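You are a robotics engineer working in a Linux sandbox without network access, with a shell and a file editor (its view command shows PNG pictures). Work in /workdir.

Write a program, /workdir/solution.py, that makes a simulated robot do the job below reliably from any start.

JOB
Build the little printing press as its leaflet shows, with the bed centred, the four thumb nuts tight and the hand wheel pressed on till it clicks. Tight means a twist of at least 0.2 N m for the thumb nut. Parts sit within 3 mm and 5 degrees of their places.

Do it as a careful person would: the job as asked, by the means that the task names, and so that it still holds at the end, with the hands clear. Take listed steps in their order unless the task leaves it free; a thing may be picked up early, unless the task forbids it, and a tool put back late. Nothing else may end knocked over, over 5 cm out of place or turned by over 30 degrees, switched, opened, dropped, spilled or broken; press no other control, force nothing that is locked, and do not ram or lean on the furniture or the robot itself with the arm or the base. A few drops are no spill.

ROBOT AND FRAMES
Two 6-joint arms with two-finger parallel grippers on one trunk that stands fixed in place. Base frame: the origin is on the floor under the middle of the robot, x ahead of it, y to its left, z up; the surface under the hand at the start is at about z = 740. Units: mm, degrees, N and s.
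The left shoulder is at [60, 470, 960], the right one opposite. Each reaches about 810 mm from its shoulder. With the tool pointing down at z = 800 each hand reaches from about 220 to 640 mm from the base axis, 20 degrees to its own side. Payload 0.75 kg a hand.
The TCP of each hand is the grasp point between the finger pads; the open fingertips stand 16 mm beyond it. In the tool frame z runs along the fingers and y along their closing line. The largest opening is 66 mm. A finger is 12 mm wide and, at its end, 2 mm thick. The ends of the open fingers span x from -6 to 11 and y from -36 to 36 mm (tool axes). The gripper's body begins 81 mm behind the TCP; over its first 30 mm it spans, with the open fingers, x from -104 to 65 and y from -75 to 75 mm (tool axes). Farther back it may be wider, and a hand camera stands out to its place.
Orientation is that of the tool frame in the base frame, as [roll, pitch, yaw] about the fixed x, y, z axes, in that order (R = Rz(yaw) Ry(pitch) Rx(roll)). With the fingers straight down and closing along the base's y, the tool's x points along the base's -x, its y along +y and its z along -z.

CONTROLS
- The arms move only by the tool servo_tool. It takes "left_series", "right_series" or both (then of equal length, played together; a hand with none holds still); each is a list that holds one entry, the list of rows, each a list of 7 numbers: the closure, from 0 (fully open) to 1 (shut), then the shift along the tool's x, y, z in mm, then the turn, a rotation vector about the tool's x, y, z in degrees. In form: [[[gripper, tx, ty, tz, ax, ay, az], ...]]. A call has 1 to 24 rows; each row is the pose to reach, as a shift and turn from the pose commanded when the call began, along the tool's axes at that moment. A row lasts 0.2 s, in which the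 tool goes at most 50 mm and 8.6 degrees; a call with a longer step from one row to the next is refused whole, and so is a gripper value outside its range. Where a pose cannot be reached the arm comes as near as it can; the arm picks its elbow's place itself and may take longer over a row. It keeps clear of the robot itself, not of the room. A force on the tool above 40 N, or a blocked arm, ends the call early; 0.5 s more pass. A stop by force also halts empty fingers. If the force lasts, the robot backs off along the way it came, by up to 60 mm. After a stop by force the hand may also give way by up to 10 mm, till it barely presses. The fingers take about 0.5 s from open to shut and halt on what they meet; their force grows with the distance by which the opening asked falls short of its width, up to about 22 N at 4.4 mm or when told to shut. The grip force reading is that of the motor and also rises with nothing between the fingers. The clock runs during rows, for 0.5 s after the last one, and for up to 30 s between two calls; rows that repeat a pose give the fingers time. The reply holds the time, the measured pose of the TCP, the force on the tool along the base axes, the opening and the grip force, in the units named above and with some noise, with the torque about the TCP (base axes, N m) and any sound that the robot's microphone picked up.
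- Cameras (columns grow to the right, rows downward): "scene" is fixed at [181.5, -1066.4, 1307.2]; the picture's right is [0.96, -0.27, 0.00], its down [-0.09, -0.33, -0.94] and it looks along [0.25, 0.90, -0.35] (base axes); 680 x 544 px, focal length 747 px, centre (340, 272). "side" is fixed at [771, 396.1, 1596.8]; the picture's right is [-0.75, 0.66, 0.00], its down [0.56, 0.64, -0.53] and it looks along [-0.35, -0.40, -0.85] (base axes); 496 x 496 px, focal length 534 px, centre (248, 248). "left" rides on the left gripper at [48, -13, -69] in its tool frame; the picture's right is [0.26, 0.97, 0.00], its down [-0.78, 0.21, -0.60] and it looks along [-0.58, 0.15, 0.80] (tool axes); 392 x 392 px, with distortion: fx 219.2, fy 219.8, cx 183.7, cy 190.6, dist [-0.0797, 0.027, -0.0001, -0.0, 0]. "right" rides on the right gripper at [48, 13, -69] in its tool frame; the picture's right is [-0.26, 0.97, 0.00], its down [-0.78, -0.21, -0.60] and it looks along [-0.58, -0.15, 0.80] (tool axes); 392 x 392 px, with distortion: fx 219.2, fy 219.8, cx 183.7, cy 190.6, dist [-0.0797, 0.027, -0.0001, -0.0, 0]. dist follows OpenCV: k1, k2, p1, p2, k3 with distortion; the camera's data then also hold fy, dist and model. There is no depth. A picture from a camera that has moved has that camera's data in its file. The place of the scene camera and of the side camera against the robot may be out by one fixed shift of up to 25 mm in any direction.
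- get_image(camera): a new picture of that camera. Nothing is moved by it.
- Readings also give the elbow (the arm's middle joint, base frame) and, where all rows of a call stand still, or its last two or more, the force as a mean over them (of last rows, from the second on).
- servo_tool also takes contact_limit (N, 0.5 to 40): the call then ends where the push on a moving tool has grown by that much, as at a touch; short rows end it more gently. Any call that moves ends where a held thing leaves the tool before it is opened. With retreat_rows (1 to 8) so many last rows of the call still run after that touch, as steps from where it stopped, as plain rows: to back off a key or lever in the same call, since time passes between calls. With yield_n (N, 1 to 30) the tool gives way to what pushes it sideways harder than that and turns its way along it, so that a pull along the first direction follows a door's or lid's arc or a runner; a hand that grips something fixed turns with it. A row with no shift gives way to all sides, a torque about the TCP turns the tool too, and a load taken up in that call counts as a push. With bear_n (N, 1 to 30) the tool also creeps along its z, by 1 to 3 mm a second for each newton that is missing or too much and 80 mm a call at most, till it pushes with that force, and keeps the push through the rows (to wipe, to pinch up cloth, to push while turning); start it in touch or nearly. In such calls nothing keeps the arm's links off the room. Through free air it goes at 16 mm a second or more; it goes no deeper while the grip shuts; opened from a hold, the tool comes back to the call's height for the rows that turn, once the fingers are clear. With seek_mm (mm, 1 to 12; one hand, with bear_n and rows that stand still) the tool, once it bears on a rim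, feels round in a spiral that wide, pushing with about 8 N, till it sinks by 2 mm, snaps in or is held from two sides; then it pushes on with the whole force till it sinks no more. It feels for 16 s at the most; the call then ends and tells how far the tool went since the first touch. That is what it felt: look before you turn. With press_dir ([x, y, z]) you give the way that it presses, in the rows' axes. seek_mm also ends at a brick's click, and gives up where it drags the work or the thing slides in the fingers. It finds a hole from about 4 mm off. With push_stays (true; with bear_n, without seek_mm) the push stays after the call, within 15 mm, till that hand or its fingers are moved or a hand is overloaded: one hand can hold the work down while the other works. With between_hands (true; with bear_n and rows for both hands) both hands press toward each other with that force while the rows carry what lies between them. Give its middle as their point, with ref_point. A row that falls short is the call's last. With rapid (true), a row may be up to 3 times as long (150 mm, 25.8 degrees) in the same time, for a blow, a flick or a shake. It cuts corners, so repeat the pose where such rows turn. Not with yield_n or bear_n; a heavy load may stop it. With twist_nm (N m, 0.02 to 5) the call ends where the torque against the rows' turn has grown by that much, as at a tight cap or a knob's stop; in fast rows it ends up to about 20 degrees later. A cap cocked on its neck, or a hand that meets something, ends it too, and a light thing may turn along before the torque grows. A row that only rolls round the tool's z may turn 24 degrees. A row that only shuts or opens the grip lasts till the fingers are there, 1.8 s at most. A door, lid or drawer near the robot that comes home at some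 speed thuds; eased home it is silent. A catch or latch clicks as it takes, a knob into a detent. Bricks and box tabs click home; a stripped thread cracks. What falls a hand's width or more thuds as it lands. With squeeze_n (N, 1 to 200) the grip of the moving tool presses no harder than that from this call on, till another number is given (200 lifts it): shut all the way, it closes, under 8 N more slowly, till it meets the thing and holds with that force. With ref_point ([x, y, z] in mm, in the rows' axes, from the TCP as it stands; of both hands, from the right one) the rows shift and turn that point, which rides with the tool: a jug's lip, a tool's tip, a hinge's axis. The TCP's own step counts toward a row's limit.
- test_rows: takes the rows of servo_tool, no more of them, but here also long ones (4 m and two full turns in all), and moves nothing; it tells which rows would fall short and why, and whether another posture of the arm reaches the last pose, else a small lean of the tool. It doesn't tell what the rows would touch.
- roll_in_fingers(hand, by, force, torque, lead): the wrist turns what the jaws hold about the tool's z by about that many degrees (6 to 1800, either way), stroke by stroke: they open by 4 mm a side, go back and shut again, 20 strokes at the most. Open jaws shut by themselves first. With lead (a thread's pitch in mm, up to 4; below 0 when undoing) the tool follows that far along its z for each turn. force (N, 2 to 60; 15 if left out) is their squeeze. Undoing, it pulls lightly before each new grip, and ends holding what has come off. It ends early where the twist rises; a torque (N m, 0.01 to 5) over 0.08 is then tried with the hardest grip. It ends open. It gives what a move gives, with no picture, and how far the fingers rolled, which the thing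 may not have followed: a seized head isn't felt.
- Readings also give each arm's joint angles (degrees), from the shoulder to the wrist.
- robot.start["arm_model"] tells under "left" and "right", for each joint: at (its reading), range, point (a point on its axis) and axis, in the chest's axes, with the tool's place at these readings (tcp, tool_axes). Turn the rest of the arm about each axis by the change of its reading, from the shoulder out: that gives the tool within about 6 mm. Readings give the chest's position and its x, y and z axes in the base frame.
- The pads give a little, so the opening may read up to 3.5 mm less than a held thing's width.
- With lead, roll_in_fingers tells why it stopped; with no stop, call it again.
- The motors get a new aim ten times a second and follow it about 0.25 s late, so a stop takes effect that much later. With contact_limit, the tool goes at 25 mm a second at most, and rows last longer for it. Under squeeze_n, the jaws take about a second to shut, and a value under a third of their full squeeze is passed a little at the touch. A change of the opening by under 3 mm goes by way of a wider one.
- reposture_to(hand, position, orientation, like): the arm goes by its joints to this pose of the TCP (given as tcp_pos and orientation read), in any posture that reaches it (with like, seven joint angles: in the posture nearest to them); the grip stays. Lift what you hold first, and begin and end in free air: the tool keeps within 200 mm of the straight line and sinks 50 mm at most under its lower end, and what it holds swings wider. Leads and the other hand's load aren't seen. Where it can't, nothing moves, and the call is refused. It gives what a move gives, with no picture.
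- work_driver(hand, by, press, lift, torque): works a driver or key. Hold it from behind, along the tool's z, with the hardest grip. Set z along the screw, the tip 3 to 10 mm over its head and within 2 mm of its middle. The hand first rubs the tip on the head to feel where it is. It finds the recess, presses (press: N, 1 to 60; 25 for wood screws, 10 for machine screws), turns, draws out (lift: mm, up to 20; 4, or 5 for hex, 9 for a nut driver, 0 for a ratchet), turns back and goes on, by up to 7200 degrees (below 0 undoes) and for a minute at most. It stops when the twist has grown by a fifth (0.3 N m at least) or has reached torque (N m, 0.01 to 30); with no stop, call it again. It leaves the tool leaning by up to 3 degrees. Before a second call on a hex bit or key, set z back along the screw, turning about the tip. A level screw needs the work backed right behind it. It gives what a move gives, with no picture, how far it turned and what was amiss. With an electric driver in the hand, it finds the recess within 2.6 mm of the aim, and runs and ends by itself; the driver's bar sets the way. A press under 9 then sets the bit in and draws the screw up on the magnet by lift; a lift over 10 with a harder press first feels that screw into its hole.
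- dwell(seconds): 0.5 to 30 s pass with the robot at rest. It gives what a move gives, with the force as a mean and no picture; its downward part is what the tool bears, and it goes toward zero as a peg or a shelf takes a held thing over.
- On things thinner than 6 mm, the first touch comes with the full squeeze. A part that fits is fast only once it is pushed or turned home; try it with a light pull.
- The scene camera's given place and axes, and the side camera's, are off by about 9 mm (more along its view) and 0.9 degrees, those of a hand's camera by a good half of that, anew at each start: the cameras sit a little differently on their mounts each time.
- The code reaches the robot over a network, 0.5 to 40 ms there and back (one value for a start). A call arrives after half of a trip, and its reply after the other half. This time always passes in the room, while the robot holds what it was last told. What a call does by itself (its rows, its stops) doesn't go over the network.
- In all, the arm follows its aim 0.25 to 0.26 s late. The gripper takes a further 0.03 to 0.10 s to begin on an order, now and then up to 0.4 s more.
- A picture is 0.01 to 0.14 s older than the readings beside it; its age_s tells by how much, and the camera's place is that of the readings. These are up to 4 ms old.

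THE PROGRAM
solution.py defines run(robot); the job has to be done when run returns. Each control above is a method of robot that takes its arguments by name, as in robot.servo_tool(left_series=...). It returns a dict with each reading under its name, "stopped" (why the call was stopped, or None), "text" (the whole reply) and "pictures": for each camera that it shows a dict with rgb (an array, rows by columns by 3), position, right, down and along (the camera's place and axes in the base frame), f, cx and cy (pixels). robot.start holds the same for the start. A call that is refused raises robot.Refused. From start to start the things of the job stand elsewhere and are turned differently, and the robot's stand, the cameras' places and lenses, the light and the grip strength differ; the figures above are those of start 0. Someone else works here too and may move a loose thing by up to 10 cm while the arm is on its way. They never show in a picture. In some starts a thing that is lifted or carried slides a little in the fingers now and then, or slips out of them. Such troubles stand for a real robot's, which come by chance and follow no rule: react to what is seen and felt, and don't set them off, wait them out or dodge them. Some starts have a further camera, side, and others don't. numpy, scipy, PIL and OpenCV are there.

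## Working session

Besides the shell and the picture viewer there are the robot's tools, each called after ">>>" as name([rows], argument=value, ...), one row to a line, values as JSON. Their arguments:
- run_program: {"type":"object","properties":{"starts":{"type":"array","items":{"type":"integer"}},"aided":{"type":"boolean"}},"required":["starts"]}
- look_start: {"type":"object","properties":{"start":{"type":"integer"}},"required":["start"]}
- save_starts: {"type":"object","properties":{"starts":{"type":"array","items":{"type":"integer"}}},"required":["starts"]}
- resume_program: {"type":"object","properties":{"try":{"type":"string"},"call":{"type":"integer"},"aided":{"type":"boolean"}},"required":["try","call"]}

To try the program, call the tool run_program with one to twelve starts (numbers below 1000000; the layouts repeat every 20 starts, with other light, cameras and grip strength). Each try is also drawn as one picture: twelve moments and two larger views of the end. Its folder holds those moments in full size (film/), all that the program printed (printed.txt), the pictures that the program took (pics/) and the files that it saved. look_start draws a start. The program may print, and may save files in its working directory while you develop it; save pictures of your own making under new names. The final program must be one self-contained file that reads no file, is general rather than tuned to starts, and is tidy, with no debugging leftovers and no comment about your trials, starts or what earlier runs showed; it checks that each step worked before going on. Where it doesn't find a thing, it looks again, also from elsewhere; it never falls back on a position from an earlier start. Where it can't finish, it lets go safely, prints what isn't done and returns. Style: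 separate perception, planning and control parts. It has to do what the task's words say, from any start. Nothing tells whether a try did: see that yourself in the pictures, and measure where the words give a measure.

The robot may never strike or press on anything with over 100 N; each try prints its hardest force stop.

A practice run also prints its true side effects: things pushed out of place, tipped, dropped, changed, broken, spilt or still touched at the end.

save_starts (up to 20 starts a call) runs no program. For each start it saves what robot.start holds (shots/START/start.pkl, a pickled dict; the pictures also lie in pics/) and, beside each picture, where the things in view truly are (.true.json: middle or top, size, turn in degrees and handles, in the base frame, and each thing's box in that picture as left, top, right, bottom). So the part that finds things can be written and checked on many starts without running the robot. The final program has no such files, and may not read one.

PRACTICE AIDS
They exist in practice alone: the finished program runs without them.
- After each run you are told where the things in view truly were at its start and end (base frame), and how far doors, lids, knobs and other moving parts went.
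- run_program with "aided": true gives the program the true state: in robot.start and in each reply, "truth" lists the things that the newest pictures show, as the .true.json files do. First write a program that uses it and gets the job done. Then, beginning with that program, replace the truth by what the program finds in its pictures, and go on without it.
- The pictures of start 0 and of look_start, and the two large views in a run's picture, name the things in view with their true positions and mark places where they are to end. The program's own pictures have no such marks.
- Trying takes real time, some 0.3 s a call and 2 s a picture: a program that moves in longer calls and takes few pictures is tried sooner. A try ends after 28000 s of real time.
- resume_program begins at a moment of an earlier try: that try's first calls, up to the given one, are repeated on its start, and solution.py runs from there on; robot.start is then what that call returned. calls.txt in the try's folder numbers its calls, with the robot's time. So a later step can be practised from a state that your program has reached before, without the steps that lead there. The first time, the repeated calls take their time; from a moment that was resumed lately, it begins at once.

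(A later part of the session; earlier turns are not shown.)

```bash
cd /workdir; cat src/b_vision.py
```

```text
# ======================================================================================================
# Perception: one picture
# ======================================================================================================

# Colours against the table's, as means and spreads of log brightness, warmth (red against blue) and tint.
PALETTE = {
    "table": ((0, 0, 0), (0.14, 0.03, 0.014)),
    "shade": ((-0.5, 0.03, 0), (0.35, 0.05, 0.025)),
    "cream": ((0.1, -0.01, -0.036), (0.18, 0.035, 0.014)),
    "white": ((0.42, -0.14, -0.027), (0.18, 0.045, 0.02)),
    "grey": ((-0.25, -0.22, -0.04), (0.26, 0.055, 0.025)),
    "black": ((-1.05, -0.19, -0.03), (0.36, 0.075, 0.04)),
    "green": ((-0.6, -0.14, -0.4), (0.35, 0.08, 0.12)),
    "red": ((-0.55, -0.12, 0.82), (0.4, 0.09, 0.22)),
    "yellow": ((-0.5, 0.75, -0.14), (0.4, 0.22, 0.09)),
}
TONES = np.array([[1 / 3, 1 / 3, 1 / 3], [0, 1, -1], [1, -1.4, 0.4]], np.float32)
CONTRASTS = np.array([[1 / 3, 1 / 3, 1 / 3], [0, 0.8, -0.8], [1, -1.4, 0.4]], np.float32)


def blurred(image, sigma):
    return cv2.GaussianBlur(image, (0, 0), sigma)


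def sample(image, places):
    places = places.astype(np.float32)
    return cv2.remap(image, places[..., 0], places[..., 1], cv2.INTER_LINEAR, borderMode=cv2.BORDER_REPLICATE)


class View:
    """A hand camera's picture, and the fitting of drawings to it. Poses here are in the camera's frame."""

    def __init__(self, picture):
        self.rgb = picture["rgb"].astype(np.float32)
        self.size = self.rgb.shape[0]
        self.focal, self.centre = np.array([picture["f"], picture["fy"]]), np.array([picture["cx"], picture["cy"]])
        self.bend = picture["dist"][:2]
        self.contrasts = blurred(self.rgb, 0.7) @ CONTRASTS.T
        self.colours = {}
        self.random = np.random.default_rng(0)

    def pixels(self, points):
        flat = points[..., :2] / np.maximum(points[..., 2:], 1)
        square = np.minimum((flat ** 2).sum(-1, keepdims=True), 3)
        return self.centre + self.focal * flat * (1 + square * (self.bend[0] + square * self.bend[1]))

    def rays(self, pixels):
        rays = np.concatenate([(pixels - self.centre) / self.focal, np.ones_like(pixels[..., :1])], -1)
        for _ in range(4):
            rays[..., :2] += (pixels - self.pixels(rays)) / self.focal
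        return rays

    def grid(self):
        """The rays through every fourth pixel."""
        return self.rays(np.stack(np.meshgrid(*[np.arange(1.5, self.size, 4)] * 2), -1))

    def shows(self, points):
        pixels = self.pixels(points)
        return (points[:, 2] > 10) & (pixels > 4).all(1) & (pixels < (self.size - 5, self.size - 18)).all(1)

    def classify(self, table):
        """Works out how likely each pixel has each colour, given the grid's cells that should show bare table."""
        tones = np.log(blurred(self.rgb, 1.0) + 8) @ TONES.T
        coarse = cv2.resize(tones, table.shape, interpolation=cv2.INTER_AREA)
        usual = local = np.median(coarse[table] if table.sum() > 50 else coarse.reshape(-1, 3), 0)
        for spreads in ((0.5, 0.06, 0.025), (0.2, 0.05, 0.015)):
            weight = table * np.exp(-0.5 * (((coarse - local) / spreads) ** 2).sum(-1))
            local = (blurred(coarse * weight[..., None], 9) + 0.003 * usual) / (blurred(weight, 9)[..., None] + 0.003)
        self.tones = tones - cv2.resize(local.astype(np.float32), tones.shape[:2])
        odds = {name: (1 + (((self.tones - np.float32(mean)) / np.float32(spread)) ** 2).sum(-1) / 8) ** -5.5
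                / np.float32(np.prod(spread)) for name, (mean, spread) in PALETTE.items()}
        total = sum(odds.values()) + 0.05
        self.colours = {(name, 0): value / total for name, value in odds.items()}
        self.colours["steel", 0] = self.colours["white", 0] + self.colours["grey", 0]
        self.colours["dark", 0] = np.maximum(-self.tones[..., 0] / 0.9, -self.tones[..., 1] / 0.16).clip(0, 1)

    def colour(self, name, blur):
        if (name, blur) not in self.colours:
            self.colours[name, blur] = blurred(self.colours[name, 0], blur)
        return self.colours[name, blur]

    def trace(self, rows, frame):
        """Each outline point's pixel, outward normal, length per mm, and motion for a nudge of the frame."""
        points = apply(frame, rows[:, :3])
        pixels = self.pixels(points)
        slopes = np.stack([(self.pixels(points + 0.01 * axis) - pixels) * 100 for axis in frame[:3, :3].T], -1)
        along, outward = np.einsum("nij,nj->ni", slopes, rows[:, 3:6]), np.einsum("nij,nj->ni", slopes, rows[:, 6:9])
        normals = unit(along)[:, ::-1] * (1, -1)
        normals *= np.where((normals * outward).sum(1, keepdims=True) < 0, -1, 1)
        motion = np.concatenate([slopes, np.cross(rows[:, None, :3], slopes) * RAD], -1)
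        return pixels, normals, np.linalg.norm(along, axis=1), motion

    def match(self, colour, pixels, normals, weights, blur):
        """How well outlines (one in each row of pixels) have the colour inside and not outside, up to 1."""
        image, depth = self.colour(colour, blur), (0.8 + blur) * normals
        return (sample(image, pixels - depth) - sample(image, pixels + depth)).clip(-1, 1) @ (weights / weights.sum())

    def search(self, rows, colour, frame, cov):
        """The nudge, among those that cov allows, that lays the outline best round its colour."""
        rows = rows[(rows[:, 10] > 0) & (rows[:, 9] > 0.35)]
        rows = rows[::len(rows) // 90 + 1]
        if len(rows) < 6:
            return np.zeros(6)
        pixels, normals, lengths, motion = self.trace(rows, frame)
        values, vectors = np.linalg.eigh(cov)
        root = vectors * np.sqrt(values.clip(0))
        _, sizes, ways = np.linalg.svd(motion.reshape(-1, 6) @ root / np.sqrt(len(rows)), full_matrices=False)
        root, sizes = root @ ways[sizes > 0.7].T, sizes[sizes > 0.7]
        best = np.zeros((1, len(sizes)))
        for blur in (8, 4, 2, 1):
            if len(sizes) and blur < max(sizes[0] / 1.3, 1.1):
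                spread = np.minimum(1.3, (1e3 if len(best) == 1 else 1.5 * blur) / sizes)
                draws = np.vstack([best, np.repeat(best, 900 // len(best), 0)
                                   + self.random.normal(size=(900, len(sizes))) * spread])
                score = self.match(colour, pixels + np.einsum("nij,kj->kni", motion @ root, draws), normals,
                                   lengths * rows[:, 9], blur) - 0.002 * (draws ** 2).sum(1)
                best = draws[np.argsort(-score)[:6]]
        return root @ best[0]

    def edges(self, pixels, normals, reach):
        """How far along each normal the nearest clear edge lies, and its contrast."""
        steps = np.arange(-reach - 1, reach + 1.01, 0.5)
        places = pixels[:, None] + steps[:, None] * normals[:, None]
        profile = sum(sample(self.contrasts, places + k * normals[:, None, ::-1] * (1, -1)) for k in (-1, 0, 1)) / 3
        slope, steps = np.linalg.norm(profile[:, 2:] - profile[:, :-2], axis=2), steps[2:-2]
        before, here, after = slope[:, :-2], slope[:, 1:-1], slope[:, 2:]
        peaks = here * (here >= before) * (here > after)
        chosen = np.arange(len(pixels)), np.argmax(peaks * np.exp(-0.5 * (steps / reach) ** 2), 1)
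        fine = 0.25 * (before - after)[chosen] / np.minimum((before - 2 * here + after)[chosen], -1e-6)
        return steps[chosen[1]] + fine.clip(-0.5, 0.5), peaks[chosen] / (profile[..., 0].mean(1) + 15)

    def fit(self, visible, colour, frame, cov, spacing=2.5):
        """Fits the outline that visible(frame) gives, starting from the frame and within cov."""
        rows, _ = visible(frame)
        step = self.search(rows, colour, frame, cov)
        rows, share = visible(nudged(frame, step))
        if len(rows) < 12:
            return None
        faint = 0.012 if colour == "cream" else 0.025
        for reach in (4, 3, 2.5, 2, 2):
            pixels, normals, lengths, motion = self.trace(rows, nudged(frame, step))
            gaps, contrast = self.edges(pixels, normals, reach)
            slopes = np.einsum("ni,nij->nj", normals, motion)
            worth = rows[:, 9] * np.minimum(lengths * spacing / 4, 1.5)
            weights = worth * (contrast / faint / 4 - 0.2).clip(0, 1) / (1 + (gaps * 4 / reach) ** 2) / 0.35 ** 2
            info, pull = slopes.T @ (slopes * weights[:, None]), slopes.T @ (weights * (gaps + slopes @ step))
            step = cov @ np.linalg.solve(np.eye(6) + info @ cov, pull)
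        rim = worth * rows[:, 10] + 1e-9
        support = rim @ ((np.abs(gaps) < 1.1) & (contrast > faint)) / rim.sum()
        likeness = self.match(colour, pixels[None], normals, rim * (rows[:, 9] > 0.35) + 1e-9, 1)[0]
        bias = 0.08 + 0.0008 * np.linalg.norm(apply(frame, rows[:, :3].mean(0)))
        radius = max(rows[:, :3].std(0).max() * 1.7, 8)
        temper = np.eye(6) + info * np.repeat([bias, bias / radius / RAD], 3) ** 2
        return Fit(nudged(frame, step), np.linalg.solve(temper, info), np.linalg.solve(temper, pull - info @ step),
                   support, likeness, share, 4 * rim.sum())


class Fit(collections.namedtuple("Fit", "frame info rest support likeness share length")):
    """A fitted outline: info and rest are the normal equations for a further nudge of its frame. Support is the
    part of it that lies on edges, likeness how well its colour ends there, share how much shows (length pixels)."""

    def pull(self, expected):
        return self.rest + self.info @ offset(expected, self.frame)

    def convincing(self, margin=0.0):
        return self.support > 0.58 + margin and self.likeness > 0.2 + margin / 2


# ======================================================================================================
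# Perception: the scene
# ======================================================================================================

WORK_LOW, WORK_HIGH = np.array([170.0, -365]), np.array([715.0, 520])
ORDER = ("base", "clamp", "spacer", "saddle", "rest", "wheel", "black roller", "nut", "bed", "silver roller")


def spreads(*values):
    return np.diag(np.square(values, dtype=float))


class Thing:
    """A part, with its pose in whatever holds it: the table (None), the base, or a hand (by its name)."""

    def __init__(self, kind, slot):
        self.kind, self.shape, self.slot = kind, SHAPES[kind], slot
        self.holder, self.local = None, np.eye(4)
        self.fit = None         # in the newest picture
        self.lost = False

    def __repr__(self):
        return self.kind


class Scene:
    """A Kalman filter over the poses of all things and the errors of both arms."""

    def __init__(self, start):
        self.linkages = {hand: Linkage(start, hand) for hand in HANDS}
        self.slots = {hand: np.arange(Linkage.SIZE) + i * Linkage.SIZE for i, hand in enumerate(HANDS)}
        self.mounts, self.angles, self.looked, self.bends = {}, {}, {}, {}
        for hand in HANDS:
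            picture = start["pictures"][hand]
            axes = Rotation.from_matrix(np.array([picture[k] for k in ("right", "down", "along")]).T).as_matrix()
            self.mounts[hand] = inverse(read_pose(start, hand)) @ pose(picture["position"], axes)
            self.angles[hand] = self.looked[hand] = self.linkages[hand].home
        self.cov = spreads(*np.tile(Linkage.SPREAD, 2))
        self.things = []
        self.finger_looks = dict.fromkeys(HANDS, 0)

    def find(self, kind):
        return [thing for thing in self.things if thing.kind == kind]

    def frame(self, item):
        """Where a thing, a hand's tool or the room (None) is."""
        if item is None:
            return np.eye(4)
        if item in HANDS:
            return self.linkages[item].true_tool(self.angles[item])
        return self.frame(item.holder) @ item.local

    def mount(self, hand):
        return nudged(self.mounts[hand], self.linkages[hand].errors[Linkage.MOUNT])

    def camera(self, hand):
        return self.frame(hand) @ self.mount(hand)

    def gain(self, item):
        """The nudge of an item's frame for a change of the filter's state."""
        gain = np.zeros((6, len(self.cov)))
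        if item in HANDS:
            if item not in self.bends or self.bends[item][0] is not self.angles[item]:
                self.bends[item] = self.angles[item], self.linkages[item].sensitivity(self.angles[item])
            gain[:, self.slots[item]] = self.bends[item][1]
        elif item is not None:
            gain = carried(item.local) @ self.gain(item.holder)
            gain[:, item.slot] += np.eye(6)
        return gain

    def camera_gain(self, hand, seen):
        """The nudge of a frame that rides with the camera at the pose seen."""
        gain = carried(self.mount(hand)) @ self.gain(hand)
        gain[:, self.slots[hand][Linkage.MOUNT]] += np.eye(6)
        return carried(seen) @ gain

    def update(self, gain, info, pull):
        across = self.cov @ gain.T
        weight = across @ np.linalg.inv(np.eye(6) + info @ gain @ across)
        change = weight @ pull
        self.cov -= weight @ info @ across.T
        self.cov = (self.cov + self.cov.T) / 2
        for hand in HANDS:
            self.linkages[hand].errors += change[self.slots[hand]]
        for thing in self.things:
            thing.local = nudged(thing.local, change[thing.slot])

    def loosen(self, thing, cov):
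        self.cov[np.ix_(thing.slot, thing.slot)] += cov

    def put(self, thing, holder, local, cov):
        """Forgets what was known of a thing's pose and sets it anew."""
        thing.holder, thing.local, thing.lost = holder, local, False
        self.cov[thing.slot], self.cov[:, thing.slot] = 0, 0
        self.loosen(thing, cov)

    def hand_over(self, thing, holder):
        """Keeps a thing where it is and lets it ride with another holder from now on."""
        local = inverse(self.frame(holder)) @ self.frame(thing)
        change = np.eye(len(self.cov))
        change[thing.slot] = self.gain(thing) - carried(local) @ self.gain(holder)
        self.cov = change @ self.cov @ change.T
        thing.holder, thing.local = holder, local

    def add(self, kind):
        thing = Thing(kind, np.arange(6) + len(self.cov))
        self.cov = np.pad(self.cov, (0, 6))
        self.things.append(thing)
        return thing

    def observe(self, hand, width, picture, doubted=None):
        """Takes in a picture. doubted maps things to what their covariance may have grown by."""
        self.forget_play(hand)
        view, doubted = View(picture), doubted or {}
        view.classify(self.bare_table(view, hand, width))
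        if self.finger_looks[hand] < 4 and width > 30 and all(thing.holder != hand for thing in self.things):
            self.fit_fingers(view, hand, width)
        for thing in self.things:
            thing.fit = None
        for thing in sorted(self.things, key=lambda t: (t.holder != hand, t in doubted, ORDER.index(t.kind))):
            self.track(view, hand, width, thing, doubted.get(thing))
        self.discover(view, hand, width)
        return view

    def forget_play(self, hand):
        """The part of the arm's error that changes with its posture fades as it moves."""
        kept = np.exp(-np.linalg.norm(self.angles[hand] - self.looked[hand]) / 25)
        slots = self.slots[hand][Linkage.PLAY]
        self.cov[slots] *= kept
        self.cov[:, slots] *= kept
        self.cov[slots, slots] += (1 - kept ** 2) * Linkage.SPREAD[Linkage.PLAY] ** 2
        self.linkages[hand].errors[Linkage.PLAY] *= kept
        self.looked[hand] = self.angles[hand]

    def fit_fingers(self, view, hand, width):
        rows = finger_outline(width)

        def visible(frame):
            return rows[view.shows(apply(frame, rows[:, :3]))], 1.0

        seen = inverse(self.mount(hand))
        gain = self.gain(hand) - self.camera_gain(hand, seen)
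        fit = view.fit(visible, "dark", seen, gain @ self.cov @ gain.T + spreads(0.3, 0.3, 0.3, 0, 0, 0))
        if fit and fit.support > 0.72:
            self.update(gain, fit.info / 2, fit.pull(seen) / 2)
            self.finger_looks[hand] += 1

    def screens(self, hand, width, besides=None):
        """What can stand in the camera's way: solids, the way into their frame, and a safety margin."""
        camera = self.camera(hand)
        return [(finger_solids(width), self.mount(hand), 1.2)] + [
            (thing.shape.solids, inverse(self.frame(thing)) @ camera, 0.8)
            for thing in self.things if thing is not besides and not thing.lost]

    def bare_table(self, view, hand, width):
        """The cells of the picture's grid that look at the table and at no known thing."""
        camera, rays = self.camera(hand), view.grid()
        drop = np.maximum(-rays @ camera[2, :3], 1e-3)
        points = (rays * ((camera[2, 3] - TABLE) / drop)[..., None]).reshape(-1, 3)
        places = apply(camera, points)[:, :2]
        bare = (places > WORK_LOW - 20).all(1) & (places < WORK_HIGH).all(1) & view.shows(points)
        bare[bare] = ~hidden(points[bare], self.screens(hand, width), 2)
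        return bare.reshape(drop.shape)

    def visibility(self, view, shape, screens):
        def visible(frame):
            rows = shape.outline(inverse(frame)[:3, 3])
            rows = rows[~hidden(apply(frame, rows[:, :3]), [(shape.solids, inverse(frame), -0.4)])]
            points = apply(frame, rows[:, :3])
            shown = view.shows(points)
            shown[shown] = ~hidden(points[shown], screens)
            return rows[shown], rows[shown, 9].sum() / (rows[:, 9].sum() + 1e-9)
        return visible

    def track(self, view, hand, width, thing, doubt):
        seen = inverse(self.camera(hand)) @ self.frame(thing)
        distance = np.linalg.norm(seen[:3, 3])
        if thing.lost or distance > 520 or not view.shows(apply(seen, thing.shape.edges[:, :3])).any():
            return
        gain = self.gain(thing) - self.camera_gain(hand, seen)
        expected = gain @ self.cov @ gain.T
        if doubt is None and thing.holder is None:
            doubt = spreads(2, 2, 0, 0, 0, 2)
        visible = self.visibility(view, thing.shape, self.screens(hand, width, thing))
        fit = view.fit(visible, thing.shape.colour, seen, 1.5 * expected + (0 if doubt is None else doubt),
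                       thing.shape.step)
        if fit is None or fit.length < 25:
            return
        if not fit.convincing():
            thing.lost = thing.holder is None and fit.share > 0.7 and distance < 380 and not fit.convincing(-0.1)
            return
        pull = fit.pull(seen)
        surprise = pull @ np.linalg.lstsq(fit.info + fit.info @ expected @ fit.info, pull, rcond=1e-9)[0]
        if surprise > 25:
            if doubt is None or fit.share < 0.4:
                return
            self.loosen(thing, doubt * 4)
        self.update(gain, fit.info, pull)
        thing.fit = fit

    def discover(self, view, hand, width):
        """Looks for the things that are not known or not where they were."""
        for kinds in (["base"], ["wheel"], ORDER):
            kinds = [kind for kind in kinds if sum(not t.lost for t in self.find(kind)) < COUNTS[kind]]
            if not kinds:
                continue
            camera, screens = self.camera(hand), self.screens(hand, width)
            bare = cv2.resize(self.bare_table(view, hand, width).astype(np.float32), (view.size,) * 2)
            found = [(kind, self.examine(view, camera, screens, kind, place))
                     for kind in kinds for place in self.patches(view, camera, bare, kind)]
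            for kind, fit in sorted((f for f in found if f[1]), key=lambda f: -f[1].support - f[1].likeness):
                self.adopt(hand, kind, fit)

    @staticmethod
    def patches(view, camera, bare, kind):
        """Places on the table where the picture has much of a kind's colour."""
        shape = SHAPES[kind]
        image = blurred(view.colour(shape.colour, 1) * bare, 12 if kind in ("base", "bed") else 4)
        peaks = np.argwhere((image >= cv2.dilate(image, np.ones((21, 21)))) & (image > 0.3))
        places = []
        for row, column in sorted(peaks, key=lambda p: -image[p[0], p[1]])[:6]:
            ray = camera[:3, :3] @ view.rays(np.array([[column, row]], float))[0]
            height = TABLE + STANDING[kind] + 0.5 * shape.solids[0].corners[:, 2].max()
            place = camera[:3, 3] + ray * (height - camera[2, 3]) / min(ray[2], -1e-3)
            if np.linalg.norm(place - camera[:3, 3]) < 470 and all(np.linalg.norm(place - p) > 20 for p in places):
                places.append(place)
        return places

    def examine(self, view, camera, screens, kind, place):
        """Tries a kind of thing in all turns near a place; returns its fit if it is convincing."""
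        shape, trials = SHAPES[kind], []
        visible = self.visibility(view, shape, screens)
        span = np.ptp(shape.solids[0].corners, axis=0) * 0.4 + 4
        shifts = np.array(list(itertools.product(np.linspace(-1, 1, 11), np.linspace(-1, 1, 15), [0]))) * span
        for yaw in TURNS[kind]:
            seen = inverse(camera) @ pose((*place[:2], TABLE + STANDING[kind]), rot(Z * yaw))
            rows = shape.outline(inverse(seen)[:3, 3])
            rows = rows[(rows[:, 10] > 0) & (rows[:, 9] > 0.35)]
            rows = rows[::len(rows) // 50 + 1]
            _, normals, lengths, _ = view.trace(rows, seen)
            scores = view.match(shape.colour, view.pixels(apply(seen, rows[:, :3] + shifts[:, None])), normals,
                                lengths * rows[:, 9], 4 if kind == "base" else 2)
            trials.append((scores.max(), seen @ pose(shifts[scores.argmax()])))
        score, seen = max(trials, key=lambda trial: trial[0])
        if score < 0.12:
            return None
        fits = [view.fit(visible, shape.colour, seen @ pose(axes=rot(Z * yaw)), first_spread(kind), shape.step)
                for yaw in ((0, 90) if kind == "base" else (0,))]
        fits = [fit for fit in fits if fit and fit.share > 0.7 and fit.convincing(0.14)]
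        return max(fits, key=lambda fit: fit.support) if fits else None

    def adopt(self, hand, kind, fit):
        camera = self.camera(hand)
        frame = camera @ fit.frame
        ray = frame[:3, 3] - camera[:3, 3]
        frame = pose(frame[:3, 3] + ray * (TABLE + STANDING[kind] - frame[2, 3]) / ray[2], rot(Z * heading(frame[:3, 0])))
        others = [thing for thing in self.things if not thing.lost]
        inside = (frame[:2, 3] > WORK_LOW).all() and (frame[:2, 3] < WORK_HIGH).all()
        core = apply(frame, 0.6 * SHAPES[kind].solids[0].corners * (1, 1, 0.1) * np.array([1, 0.5, 0])[:, None, None])
        if not inside or sum(thing.kind == kind for thing in others) == COUNTS[kind] or any(
                thing.shape.solids[0].distance(apply(inverse(self.frame(thing)), core)).min() < 2 for thing in others):
            return
        lost = [thing for thing in self.find(kind) if thing.lost]
        thing = min(lost, key=lambda t: np.linalg.norm(t.local[:3, 3] - frame[:3, 3])) if lost else self.add(kind)
        lie = 1.5 if kind in ("wheel", "black roller", "silver roller") else 0.2
        self.put(thing, None, frame, spreads(40, 40, lie, lie, lie, 20))
        seen = inverse(camera) @ frame
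        self.update(self.gain(thing) - self.camera_gain(hand, seen), fit.info, fit.pull(seen))
        thing.fit = fit


# The turns in which a kind is looked for: its symmetry leaves no others, or its stand holds it along y.
TURNS = {kind: range(-180, 0, 12) for kind in ("saddle", "spacer", "clamp", "rest", "bed")}
TURNS.update({"base": range(-135, -45, 9), "nut": [0], "wheel": (165, 180, 195),
              "black roller": range(135, 226, 15), "silver roller": range(135, 226, 15)})


def first_spread(kind):
    return spreads(6, 6, 3, 2, 2, 4) if kind == "base" else spreads(3, 3, 3, 2, 2, 0.1 if kind == "nut" else 5)


def hidden(points, screens, extra=0.0):
    """Which points, in the camera's frame, lie behind any of the screens."""
    result = np.zeros(len(points), bool)
    for solids, way, margin in screens:
        inner = apply(way, points)
        for solid in solids:
            result |= solid.blocks(way[:3, 3], inner, margin + extra)
    return result
```

```bash
cd /workdir; cat src/d_arm.py src/y_rec.py t_survey.py dv.py tv.py show.py
```

```text
# ======================================================================================================
# Control: one arm
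# ======================================================================================================

class Arm:
    """Moves a soft arm in joint space, leading each joint by the play that its friction leaves."""

    PLAY = np.array([[-0.22, -1.3, -0.42, -0.25, -0.15, -0.18], [0.22, 0.35, 0.42, 0.25, 0.15, 0.18]])
    JERK = np.array([0.04, 0.1, 0.08, 0.05, 0.04, 0.04])

    def __init__(self, robot, hand, linkage):
        self.robot, self.hand, self.linkage = robot, hand, linkage
        self.angles = linkage.home
        self.note(robot.start)
        self.command = self.angles.copy()
        self.play = self.PLAY.copy()
        self.sense = np.zeros(6)
        self.closure = 0.0

    def note(self, reply):
        reading = read_pose(reply, self.hand)
        guess = np.array(reply[self.hand + "_joint angles"])[Linkage.JOINTS]
        angles = self.linkage.solve(reading, guess, true=False)
        self.angles = guess if angles is None else angles
        self.width = reply[self.hand + "_gripper_width"]
        self.reply = reply

    @property
    def tool(self):
        return self.linkage.true_tool(self.angles)

    def reach(self, target, near=None):
        angles = self.linkage.solve(target, self.angles if near is None else near)
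        if angles is None:
            raise Trouble(f"the {self.hand} arm cannot reach {target[:3, 3].round()}")
        return angles

    def send(self, commands, **options):
        """Plays commanded joint angles as rows; returns why the arm stopped, if it did."""
        steps, last = [], self.command
        for command in commands:
            change = offset(self.linkage.links(last)[0], self.linkage.links(command)[0])
            count = int(max(np.linalg.norm(change[:3]) / 46, np.linalg.norm(change[3:]) / 8)) + 1
            steps += list(np.linspace(last, command, count + 1)[1:])
            last = command
        for first in range(0, len(steps), 24):
            origin, batch = self.linkage.links(self.command)[0], steps[first:first + 24]
            rows = [[self.closure, *offset(origin, self.linkage.links(step)[0]).tolist()] for step in batch]
            self.note(self.robot.servo_tool(**{self.hand + "_series": [rows]}, **options))
            self.command = batch[-1]
            if "commanded pose is now" in self.reply["text"]:
                self.command, self.sense = self.angles.copy(), np.zeros(6)
            if self.reply["stopped"]:
                break
        return self.reply["stopped"]

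    def follow(self, path, free=True, **options):
        """Leads the joints through these readings. In free air, what they fall short by corrects the play."""
        here, command, commands, moved = self.angles, self.command, [], np.zeros(6, bool)
        for goal in path:
            moving = np.abs(goal - here) > 0.025
            self.sense = np.where(moving, np.sign(goal - here), self.sense)
            command = np.where(moving, goal + np.where(self.sense > 0, self.play[1], self.play[0]), command)
            here, moved = np.where(moving, goal, here), moved | moving
            commands.append(command)
        before = self.angles
        stopped = self.send(commands, **options)
        if free and not stopped:
            stuck = np.abs(self.angles - before) < 0.02
            short = moved * ((here - self.angles).clip(-0.6, 0.6) * 0.8 + stuck * self.sense * self.JERK)
            self.play += short * np.where([self.sense < 0, self.sense > 0], 1, 0.4)
            usual, middle = np.ptp(self.PLAY, axis=0), self.play.mean(0)
            half = (self.play[1] - self.play[0]).clip(0.5 * usual, 1.6 * usual) / 2
            self.play = np.array([middle - half, middle + half])
        return stopped

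    def sweep(self, waypoints, speed=34.0):
        """Goes through joint-space waypoints, easing in and out."""
        knots = np.array([self.angles, *waypoints])
        tools = [self.linkage.links(knot)[0] for knot in knots]
        changes = np.array([offset(a, b) for a, b in zip(tools, tools[1:])])
        lengths = np.maximum(np.linalg.norm(changes[:, :3], axis=1), 5.5 * np.linalg.norm(changes[:, 3:], axis=1))
        marks = np.r_[0, np.cumsum(lengths + 1e-6)]
        count = int(marks[-1] / speed) + 2
        pace = np.minimum(np.arange(1, count + 1), np.arange(count, 0, -1)).clip(None, 2.5) ** 1.5
        stations = np.cumsum(pace) / pace.sum() * marks[-1]
        return self.follow(np.array([np.interp(stations, marks, joint) for joint in knots.T]).T)

    def line(self, target, step=12.0, free=True, **options):
        """Goes straight to a pose of the true tool."""
        start = self.tool
        change = offset(start, target)
        count = int(max(np.linalg.norm(change[:3]), 5 * np.linalg.norm(change[3:])) / step) + 1
        path = [self.angles]
        for share in np.linspace(0, 1, count + 1)[1:]:
            path.append(self.reach(nudged(start, share * change), path[-1]))
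        return self.follow(path[1:], free, **options)

    def settle(self, target, slack, point=(0, 0, 0), tries=8):
        """Trims the joints that help most till a point of the tool is within slack (base axes) of its aim."""
        weights = 1 / np.array(slack, float)
        for attempt in range(tries + 1):
            tool = self.tool
            miss = weights * np.r_[apply(target, point) - apply(tool, point), rotvec(target @ inverse(tool))]
            if np.abs(miss).max() < 1 or attempt == tries:
                return np.abs(miss).max()
            effect = self.linkage.jacobian(self.angles)
            effect[:3] += np.cross(effect[3:].T, tool[:3, :3] @ point).T * RAD
            effect *= weights[:, None]
            choices = []
            for used in list(itertools.product((0, 1), repeat=6))[1:]:
                step = np.linalg.lstsq(effect * used, miss, rcond=1e-9)[0]
                risk = self.JERK * used * np.where(step * self.sense > 0, 1, 2)
                choices.append((((miss - effect @ step) ** 2).sum() + ((effect * risk) ** 2).sum(), tuple(step)))
            if self.follow([self.angles + min(choices)[1]]):
                return np.inf

    def grip(self, width, **options):
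        self.closure = float(np.clip(1 - width / OPENING, 0, 1))
        return self.send([self.command], **options)

    def special(self, control, **arguments):
        """Runs a control that moves the arm by itself."""
        lead = self.command - self.angles
        self.note(control(**arguments))
        self.command = self.angles + lead
        return self.reply


# ---- development only
import pickle, time
np.set_printoptions(suppress=True, linewidth=200, precision=2)
class Recorder:
    def __init__(self, robot):
        self.robot, self.start, self.Refused, self.log = robot, robot.start, robot.Refused, [("start", {}, robot.start)]
    def __getattr__(self, name):
        def call(**kw):
            r = getattr(self.robot, name)(**kw)
            self.log.append((name, kw, r))
            return r
        return call
    def save(self):
        pickle.dump(self.log, open("log.pkl", "wb"))
def run(robot):
    robot = Recorder(robot)
    arms = {h: Arm(robot, h, Linkage(robot.start, h)) for h in HANDS}
    def go(a, x, y, z, yaw, pitch):
        s = 1 if a.hand == "left" else -1
        q = a.reach(pose((x, s * y, z), downward(s * yaw, pitch)))
        a.sweep([q]); 
        return q
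    go(arms["right"], 230, 380, 980, 0, 10)
    for h in HANDS:
        a = arms[h]
        for p in ((290, 210, 990, 0, 18), (430, 290, 930, 5, 25), (400, 110, 950, -25, 28), (270, 130, 900, -30, 3)):
            q = go(a, *p); robot.get_image(camera=h)
        go(a, 230, 380, 980, 0, 10)
    robot.save()
import sys,pickle,json,glob
import lib
from lib import *
import mont
np.set_printoptions(suppress=True,linewidth=220,precision=2)
KIND={'press base':'base','black saddle block':'saddle','white spacer block':'spacer','red clamp block':'clamp','bed rest':'rest','press bed':'bed','thumb nut':'nut','black roller':'black roller','silver roller':'silver roller'}
def truths(T):
    out=[]
    for t in T:
        k=KIND.get(t['name'])
        if not k: continue
        c=np.array(t['centre'],float);yaw=t['yaw']+(90 if k=='rest' else 0)
        if k=='base': c[2]-=61
        elif abs(c[2]-740-STANDING[k])<1.1: c[2]=740+STANDING[k]
        if k=='silver roller': c+=rot(Z*yaw)@[0,-20.5,0]
        out.append((k,pose(c,rot(Z*yaw))))
    return out
def draw(S,view,hand,width,fx=2):
    im=cv2.resize(np.ascontiguousarray(mont.up(view.rgb)[::-1,::-1]),None,fx=fx,fy=fx,interpolation=cv2.INTER_CUBIC)
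    def dots(P,col):
        for p in view.pixels(P): cv2.circle(im,tuple((((p+.5)*fx-.5)*8).astype(int)),7,col,-1,16,3)
    P=apply(inverse(S.mount(hand)),finger_outline(width)[:,:3]);dots(P[view.shows(P)],(255,255,0))
    for t in S.things:
        seen=inverse(S.camera(hand))@S.frame(t);rows,_=S.visibility(view,t.shape,S.screens(hand,width,t))(seen)
        dots(apply(seen,rows[:,:3]),(0,0,255) if t.lost else (0,255,0) if t.fit else (255,0,255))
    return np.ascontiguousarray(im[::-1,::-1])
def compare(S,T,show=True):
    TT=truths(T);A=[];B=[];nm=[];Yw=[]
    for t in S.things:
        c=[M for k,M in TT if k==t.kind]
        if c:
            F=S.frame(t);M=min(c,key=lambda M:np.linalg.norm(M[:3,3]-F[:3,3]));A.append(F[:3,3]);B.append(M[:3,3]);nm.append(t.kind+'?'*int(t.lost));Yw.append(0 if t.kind=='nut' else wrapped(heading(F[:3,0])-heading(M[:3,0]),180))
    A,B=np.array(A),np.array(B);d=A-B;m=np.median(d,0)
    ok=np.linalg.norm(d-m,axis=1)<15;Rr=Rotation.align_vectors(A[ok]-A[ok].mean(0),B[ok]-B[ok].mean(0))[0];e=A-A[ok].mean(0)-Rr.apply(B-B[ok].mean(0));ya=Rr.as_rotvec(degrees=True)[2]
    miss=[k for k in COUNTS for i in range(COUNTS[k]-len(S.find(k)))]
    if show: print('shift',m.round(1),'rms %.1f'%np.sqrt(np.median((e**2).sum(1))),'bad',[(n,x.round(1).tolist(),round(float(y-ya),1)) for n,x,y in zip(nm,e,Yw) if np.linalg.norm(x)>2.5 or abs(y-ya)>2.5 or '?' in n],'missing',miss)
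def looks(run):
    L=pickle.load(open(run+'/log.pkl','rb'));st=last=L[0][2];out=[];K={h:Linkage(st,h) for h in HANDS}
    for n,kw,r in L[1:]:
        if n!='get_image': last=r;continue
        h=kw['camera'];q=K[h].solve(read_pose(last,h),np.array(last[h+'_joint angles'])[Linkage.JOINTS],False)
        out.append((h,q,last[h+'_gripper_width'],r['pictures'][h]))
    return st,out
from dv import *
import time
runs=sorted(glob.glob('runs/'+sys.argv[1]+'*'))
for run in runs:
    st,LK=looks(run);S=Scene(st);ims=[];t0=time.time()
    for h,q,w,p in LK:
        S.angles[h]=q;v=S.observe(h,w,p)
        if len(runs)==1:
            print(h,S.finger_looks[h],' '.join(f'{t.kind[:6]}:{t.fit.support:.2f}/{t.fit.likeness:.2f}' for t in S.things if t.fit));ims.append(draw(S,v,h,w,2))
    print(run[-7:],'%.0fs'%(time.time()-t0),list(S.finger_looks.values()),end=' ');compare(S,st['truth'])
if ims: mont.mont([ims[i] for i in eval(sys.argv[2])],2 if len(eval(sys.argv[2]))<5 else 4,fx=1 if len(eval(sys.argv[2]))<5 else .5)
import sys,pickle,glob
from mont import *
def pics(run):
    L=pickle.load(open(glob.glob('runs/'+run+'*')[0]+'/log.pkl','rb'))
    return [list(r['pictures'].values())[0] for n,k,r in L if n=='get_image']
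if __name__=='__main__':
    ims=[];lab=[]
    for run in sys.argv[1].split(','):
        P=pics(run)
        for i in eval(sys.argv[2]):
            if -len(P)<=i<len(P): ims.append(up(P[i]['rgb']));lab.append(f'{run}:{i%len(P)}')
    mont(ims,int(sys.argv[3]),fx=float(sys.argv[4]) if len(sys.argv)>4 else 1,labels=lab)
```

```bash
cd /workdir; cat mont.py z.py; python3 tv.py 011 "range(8)"; python3 show.py 011_start34 "range(8)" 4 1
```

```text
import cv2,numpy as np,pickle,sys
def mont(ims,cols,out='v/a.png',fx=1.0,labels=None):
    ims=[cv2.resize(i,None,fx=fx,fy=fx,interpolation=cv2.INTER_CUBIC) for i in ims]
    H=max(i.shape[0] for i in ims);W=max(i.shape[1] for i in ims)
    rows=-(-len(ims)//cols);o=np.zeros((rows*H,cols*W,3),np.uint8)
    for k,i in enumerate(ims):
        i=i.copy()
        if labels is not None: cv2.putText(i,str(labels[k]),(3,16),0,.55,(0,255,255),1)
        o[k//cols*H:k//cols*H+i.shape[0],k%cols*W:k%cols*W+i.shape[1]]=i
    cv2.imwrite(out,o)
def up(rgb,gain=True):
    im=rgb[::-1,::-1,::-1] if rgb.shape[0]==392 else rgb[:,:,::-1]
    im=im.astype(np.float32)
    if gain: im=255*(np.clip(im/np.percentile(im,99.5),0,1))**.75
    return np.ascontiguousarray(im.astype(np.uint8))
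if __name__=='__main__':
    L=pickle.load(open(sys.argv[1]+'/log.pkl','rb'));P=[e for e in L if e['kind']=='pic']
    idx=eval(sys.argv[2]) if len(sys.argv)>2 else range(len(P))
    idx=[i for i in idx if i<len(P)]
    mont([up(P[i]['pic']['rgb']) for i in idx],int(sys.argv[3]) if len(sys.argv)>3 else 5,fx=float(sys.argv[4]) if len(sys.argv)>4 else 1,labels=idx)
from dv import *
st,LK=looks('runs/011_start24');S=Scene(st);ims=[]
for i,(h,q,w,p) in enumerate(LK):
    S.angles[h]=q;v=S.observe(h,w,p)
    if i==2: ims+=[draw(S,v,h,w,4)[800:1400,520:1220],cv2.resize(mont.up(v.rgb),None,fx=4,fy=4,interpolation=2)[800:1400,520:1220]]
    if i==6: ims+=[draw(S,v,h,w,4)[800:1400,860:1560],cv2.resize(np.dstack([v.colour('steel',1),v.colour('black',1),v.colour('yellow',1)])[::-1,::-1]*255,None,fx=4,fy=4).astype(np.uint8)[800:1400,860:1560]]
mont.mont(ims,2)
start24 8s [4, 4] shift [ 1.9  2.1 -0. ] rms 0.8 bad [('black roller', [-3.5, 1.5, 2.0], 0.4)] missing ['silver roller']
start25 7s [4, 4] shift [-1.5  0.5 -0. ] rms 1.8 bad [('black roller', [-4.8, 2.6, 2.5], 2.5)] missing ['saddle', 'saddle', 'silver roller']
start27 10s [4, 4] shift [ 6.3  5.2 -0. ] rms 1.1 bad [('base', [-2.6, -2.4, -0.2], -1.4), ('rest', [9.1, -298.1, -0.0], -27.0)] missing ['saddle', 'silver roller']
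start28 8s [4, 4] shift [-2.4  1.5 -0. ] rms 1.5 bad [('black roller', [-2.2, 1.0, 0.7], -0.9)] missing ['silver roller']
start29 8s [4, 4] shift [-6.2  2.5  0. ] rms 4.7 bad [('nut', [0.6, -4.4, 0.0], -0.8), ('spacer', [-4.6, -6.5, 0.0], 0.9), ('nut', [-1.4, -2.5, 0.1], -0.8), ('black roller', [-208.5, 199.3, -5.6], -60.6), ('bed', [-0.5, -7.3, 0.0], -1.0), ('rest', [2.6, -3.2, -0.0], -1.2), ('base', [-5.8, 0.2, 0.2], -0.4), ('nut', [1.6, 4.6, 0.2], -0.8), ('spacer', [0.8, 4.0, -0.3], -0.2), ('rest', [3.7, 3.9, -0.0], 0.6), ('clamp', [1.7, 3.7, -0.1], -0.0), ('nut', [0.3, 4.9, 0.1], -0.8), ('saddle', [1.3, 3.5, -0.1], -0.0)] missing ['saddle', 'silver roller']
start32 7s [4, 2] shift [ 1.3 -7.9  0. ] rms 1.9 bad [('nut', [1.2, -3.0, 0.1], 0.7), ('saddle', [0.2, -4.0, 0.1], -1.0), ('base', [-3.0, -3.5, -0.4], -1.1), ('rest', [1.9, 1.6, -0.2], -0.1), ('black roller', [-4.0, 0.6, 1.6], 0.4), ('spacer', [2.2, 1.9, 0.1], -0.5)] missing ['rest', 'silver roller']
start33 8s [4, 4] shift [-4.4 -1.5 -0. ] rms 2.6 bad [('nut', [-2.2, -8.2, 0.0], 0.1), ('nut', [-1.9, -4.2, -0.1], 0.1), ('saddle', [-1.6, -5.9, 0.0], -1.0), ('base', [-4.1, -2.9, -0.1], -0.8), ('nut', [1.7, 2.0, -0.2], 0.1), ('clamp', [1.6, 2.9, -0.2], 0.3), ('black roller', [-2.8, 3.4, 1.4], 2.6), ('spacer', [1.6, 2.8, -0.1], -0.5)] missing ['silver roller']
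start34 11s [4, 4] shift [-27.    2.4  -0. ] rms 6.3 bad [('base', [-8.3, -1.0, 0.0], -88.4), ('nut', [-1.1, 2.3, -0.2], -1.5), ('clamp', [-15.1, -7.7, 0.2], 1.0), ('nut', [-13.5, -7.1, 0.2], -1.5), ('bed', [8.4, -7.6, 0.1], 7.4), ('saddle', [-6.1, -1.7, 0.2], 0.3), ('nut', [-18.7, -12.8, 0.3], -1.5), ('clamp', [4.8, -0.3, -0.2], 1.6), ('rest?', [-3.3, 65.4, -0.2], 23.5), ('black roller', [-0.9, 4.8, 0.4], 0.1)] missing ['spacer', 'spacer', 'silver roller']
start37 7s [4, 4] shift [ 1.1  1.7 -0. ] rms 1.0 bad [('base', [-2.5, -1.1, 0.3], 0.4)] missing ['silver roller']
start38 8s [4, 4] shift [-4.9 -4.1 -0. ] rms 1.0 bad [('spacer', [11.6, -8.4, -0.1], 0.0), ('black roller', [-4.1, 1.5, 0.9], 1.1), ('base', [-5.3, -1.8, 0.2], -0.6)] missing ['silver roller']
```

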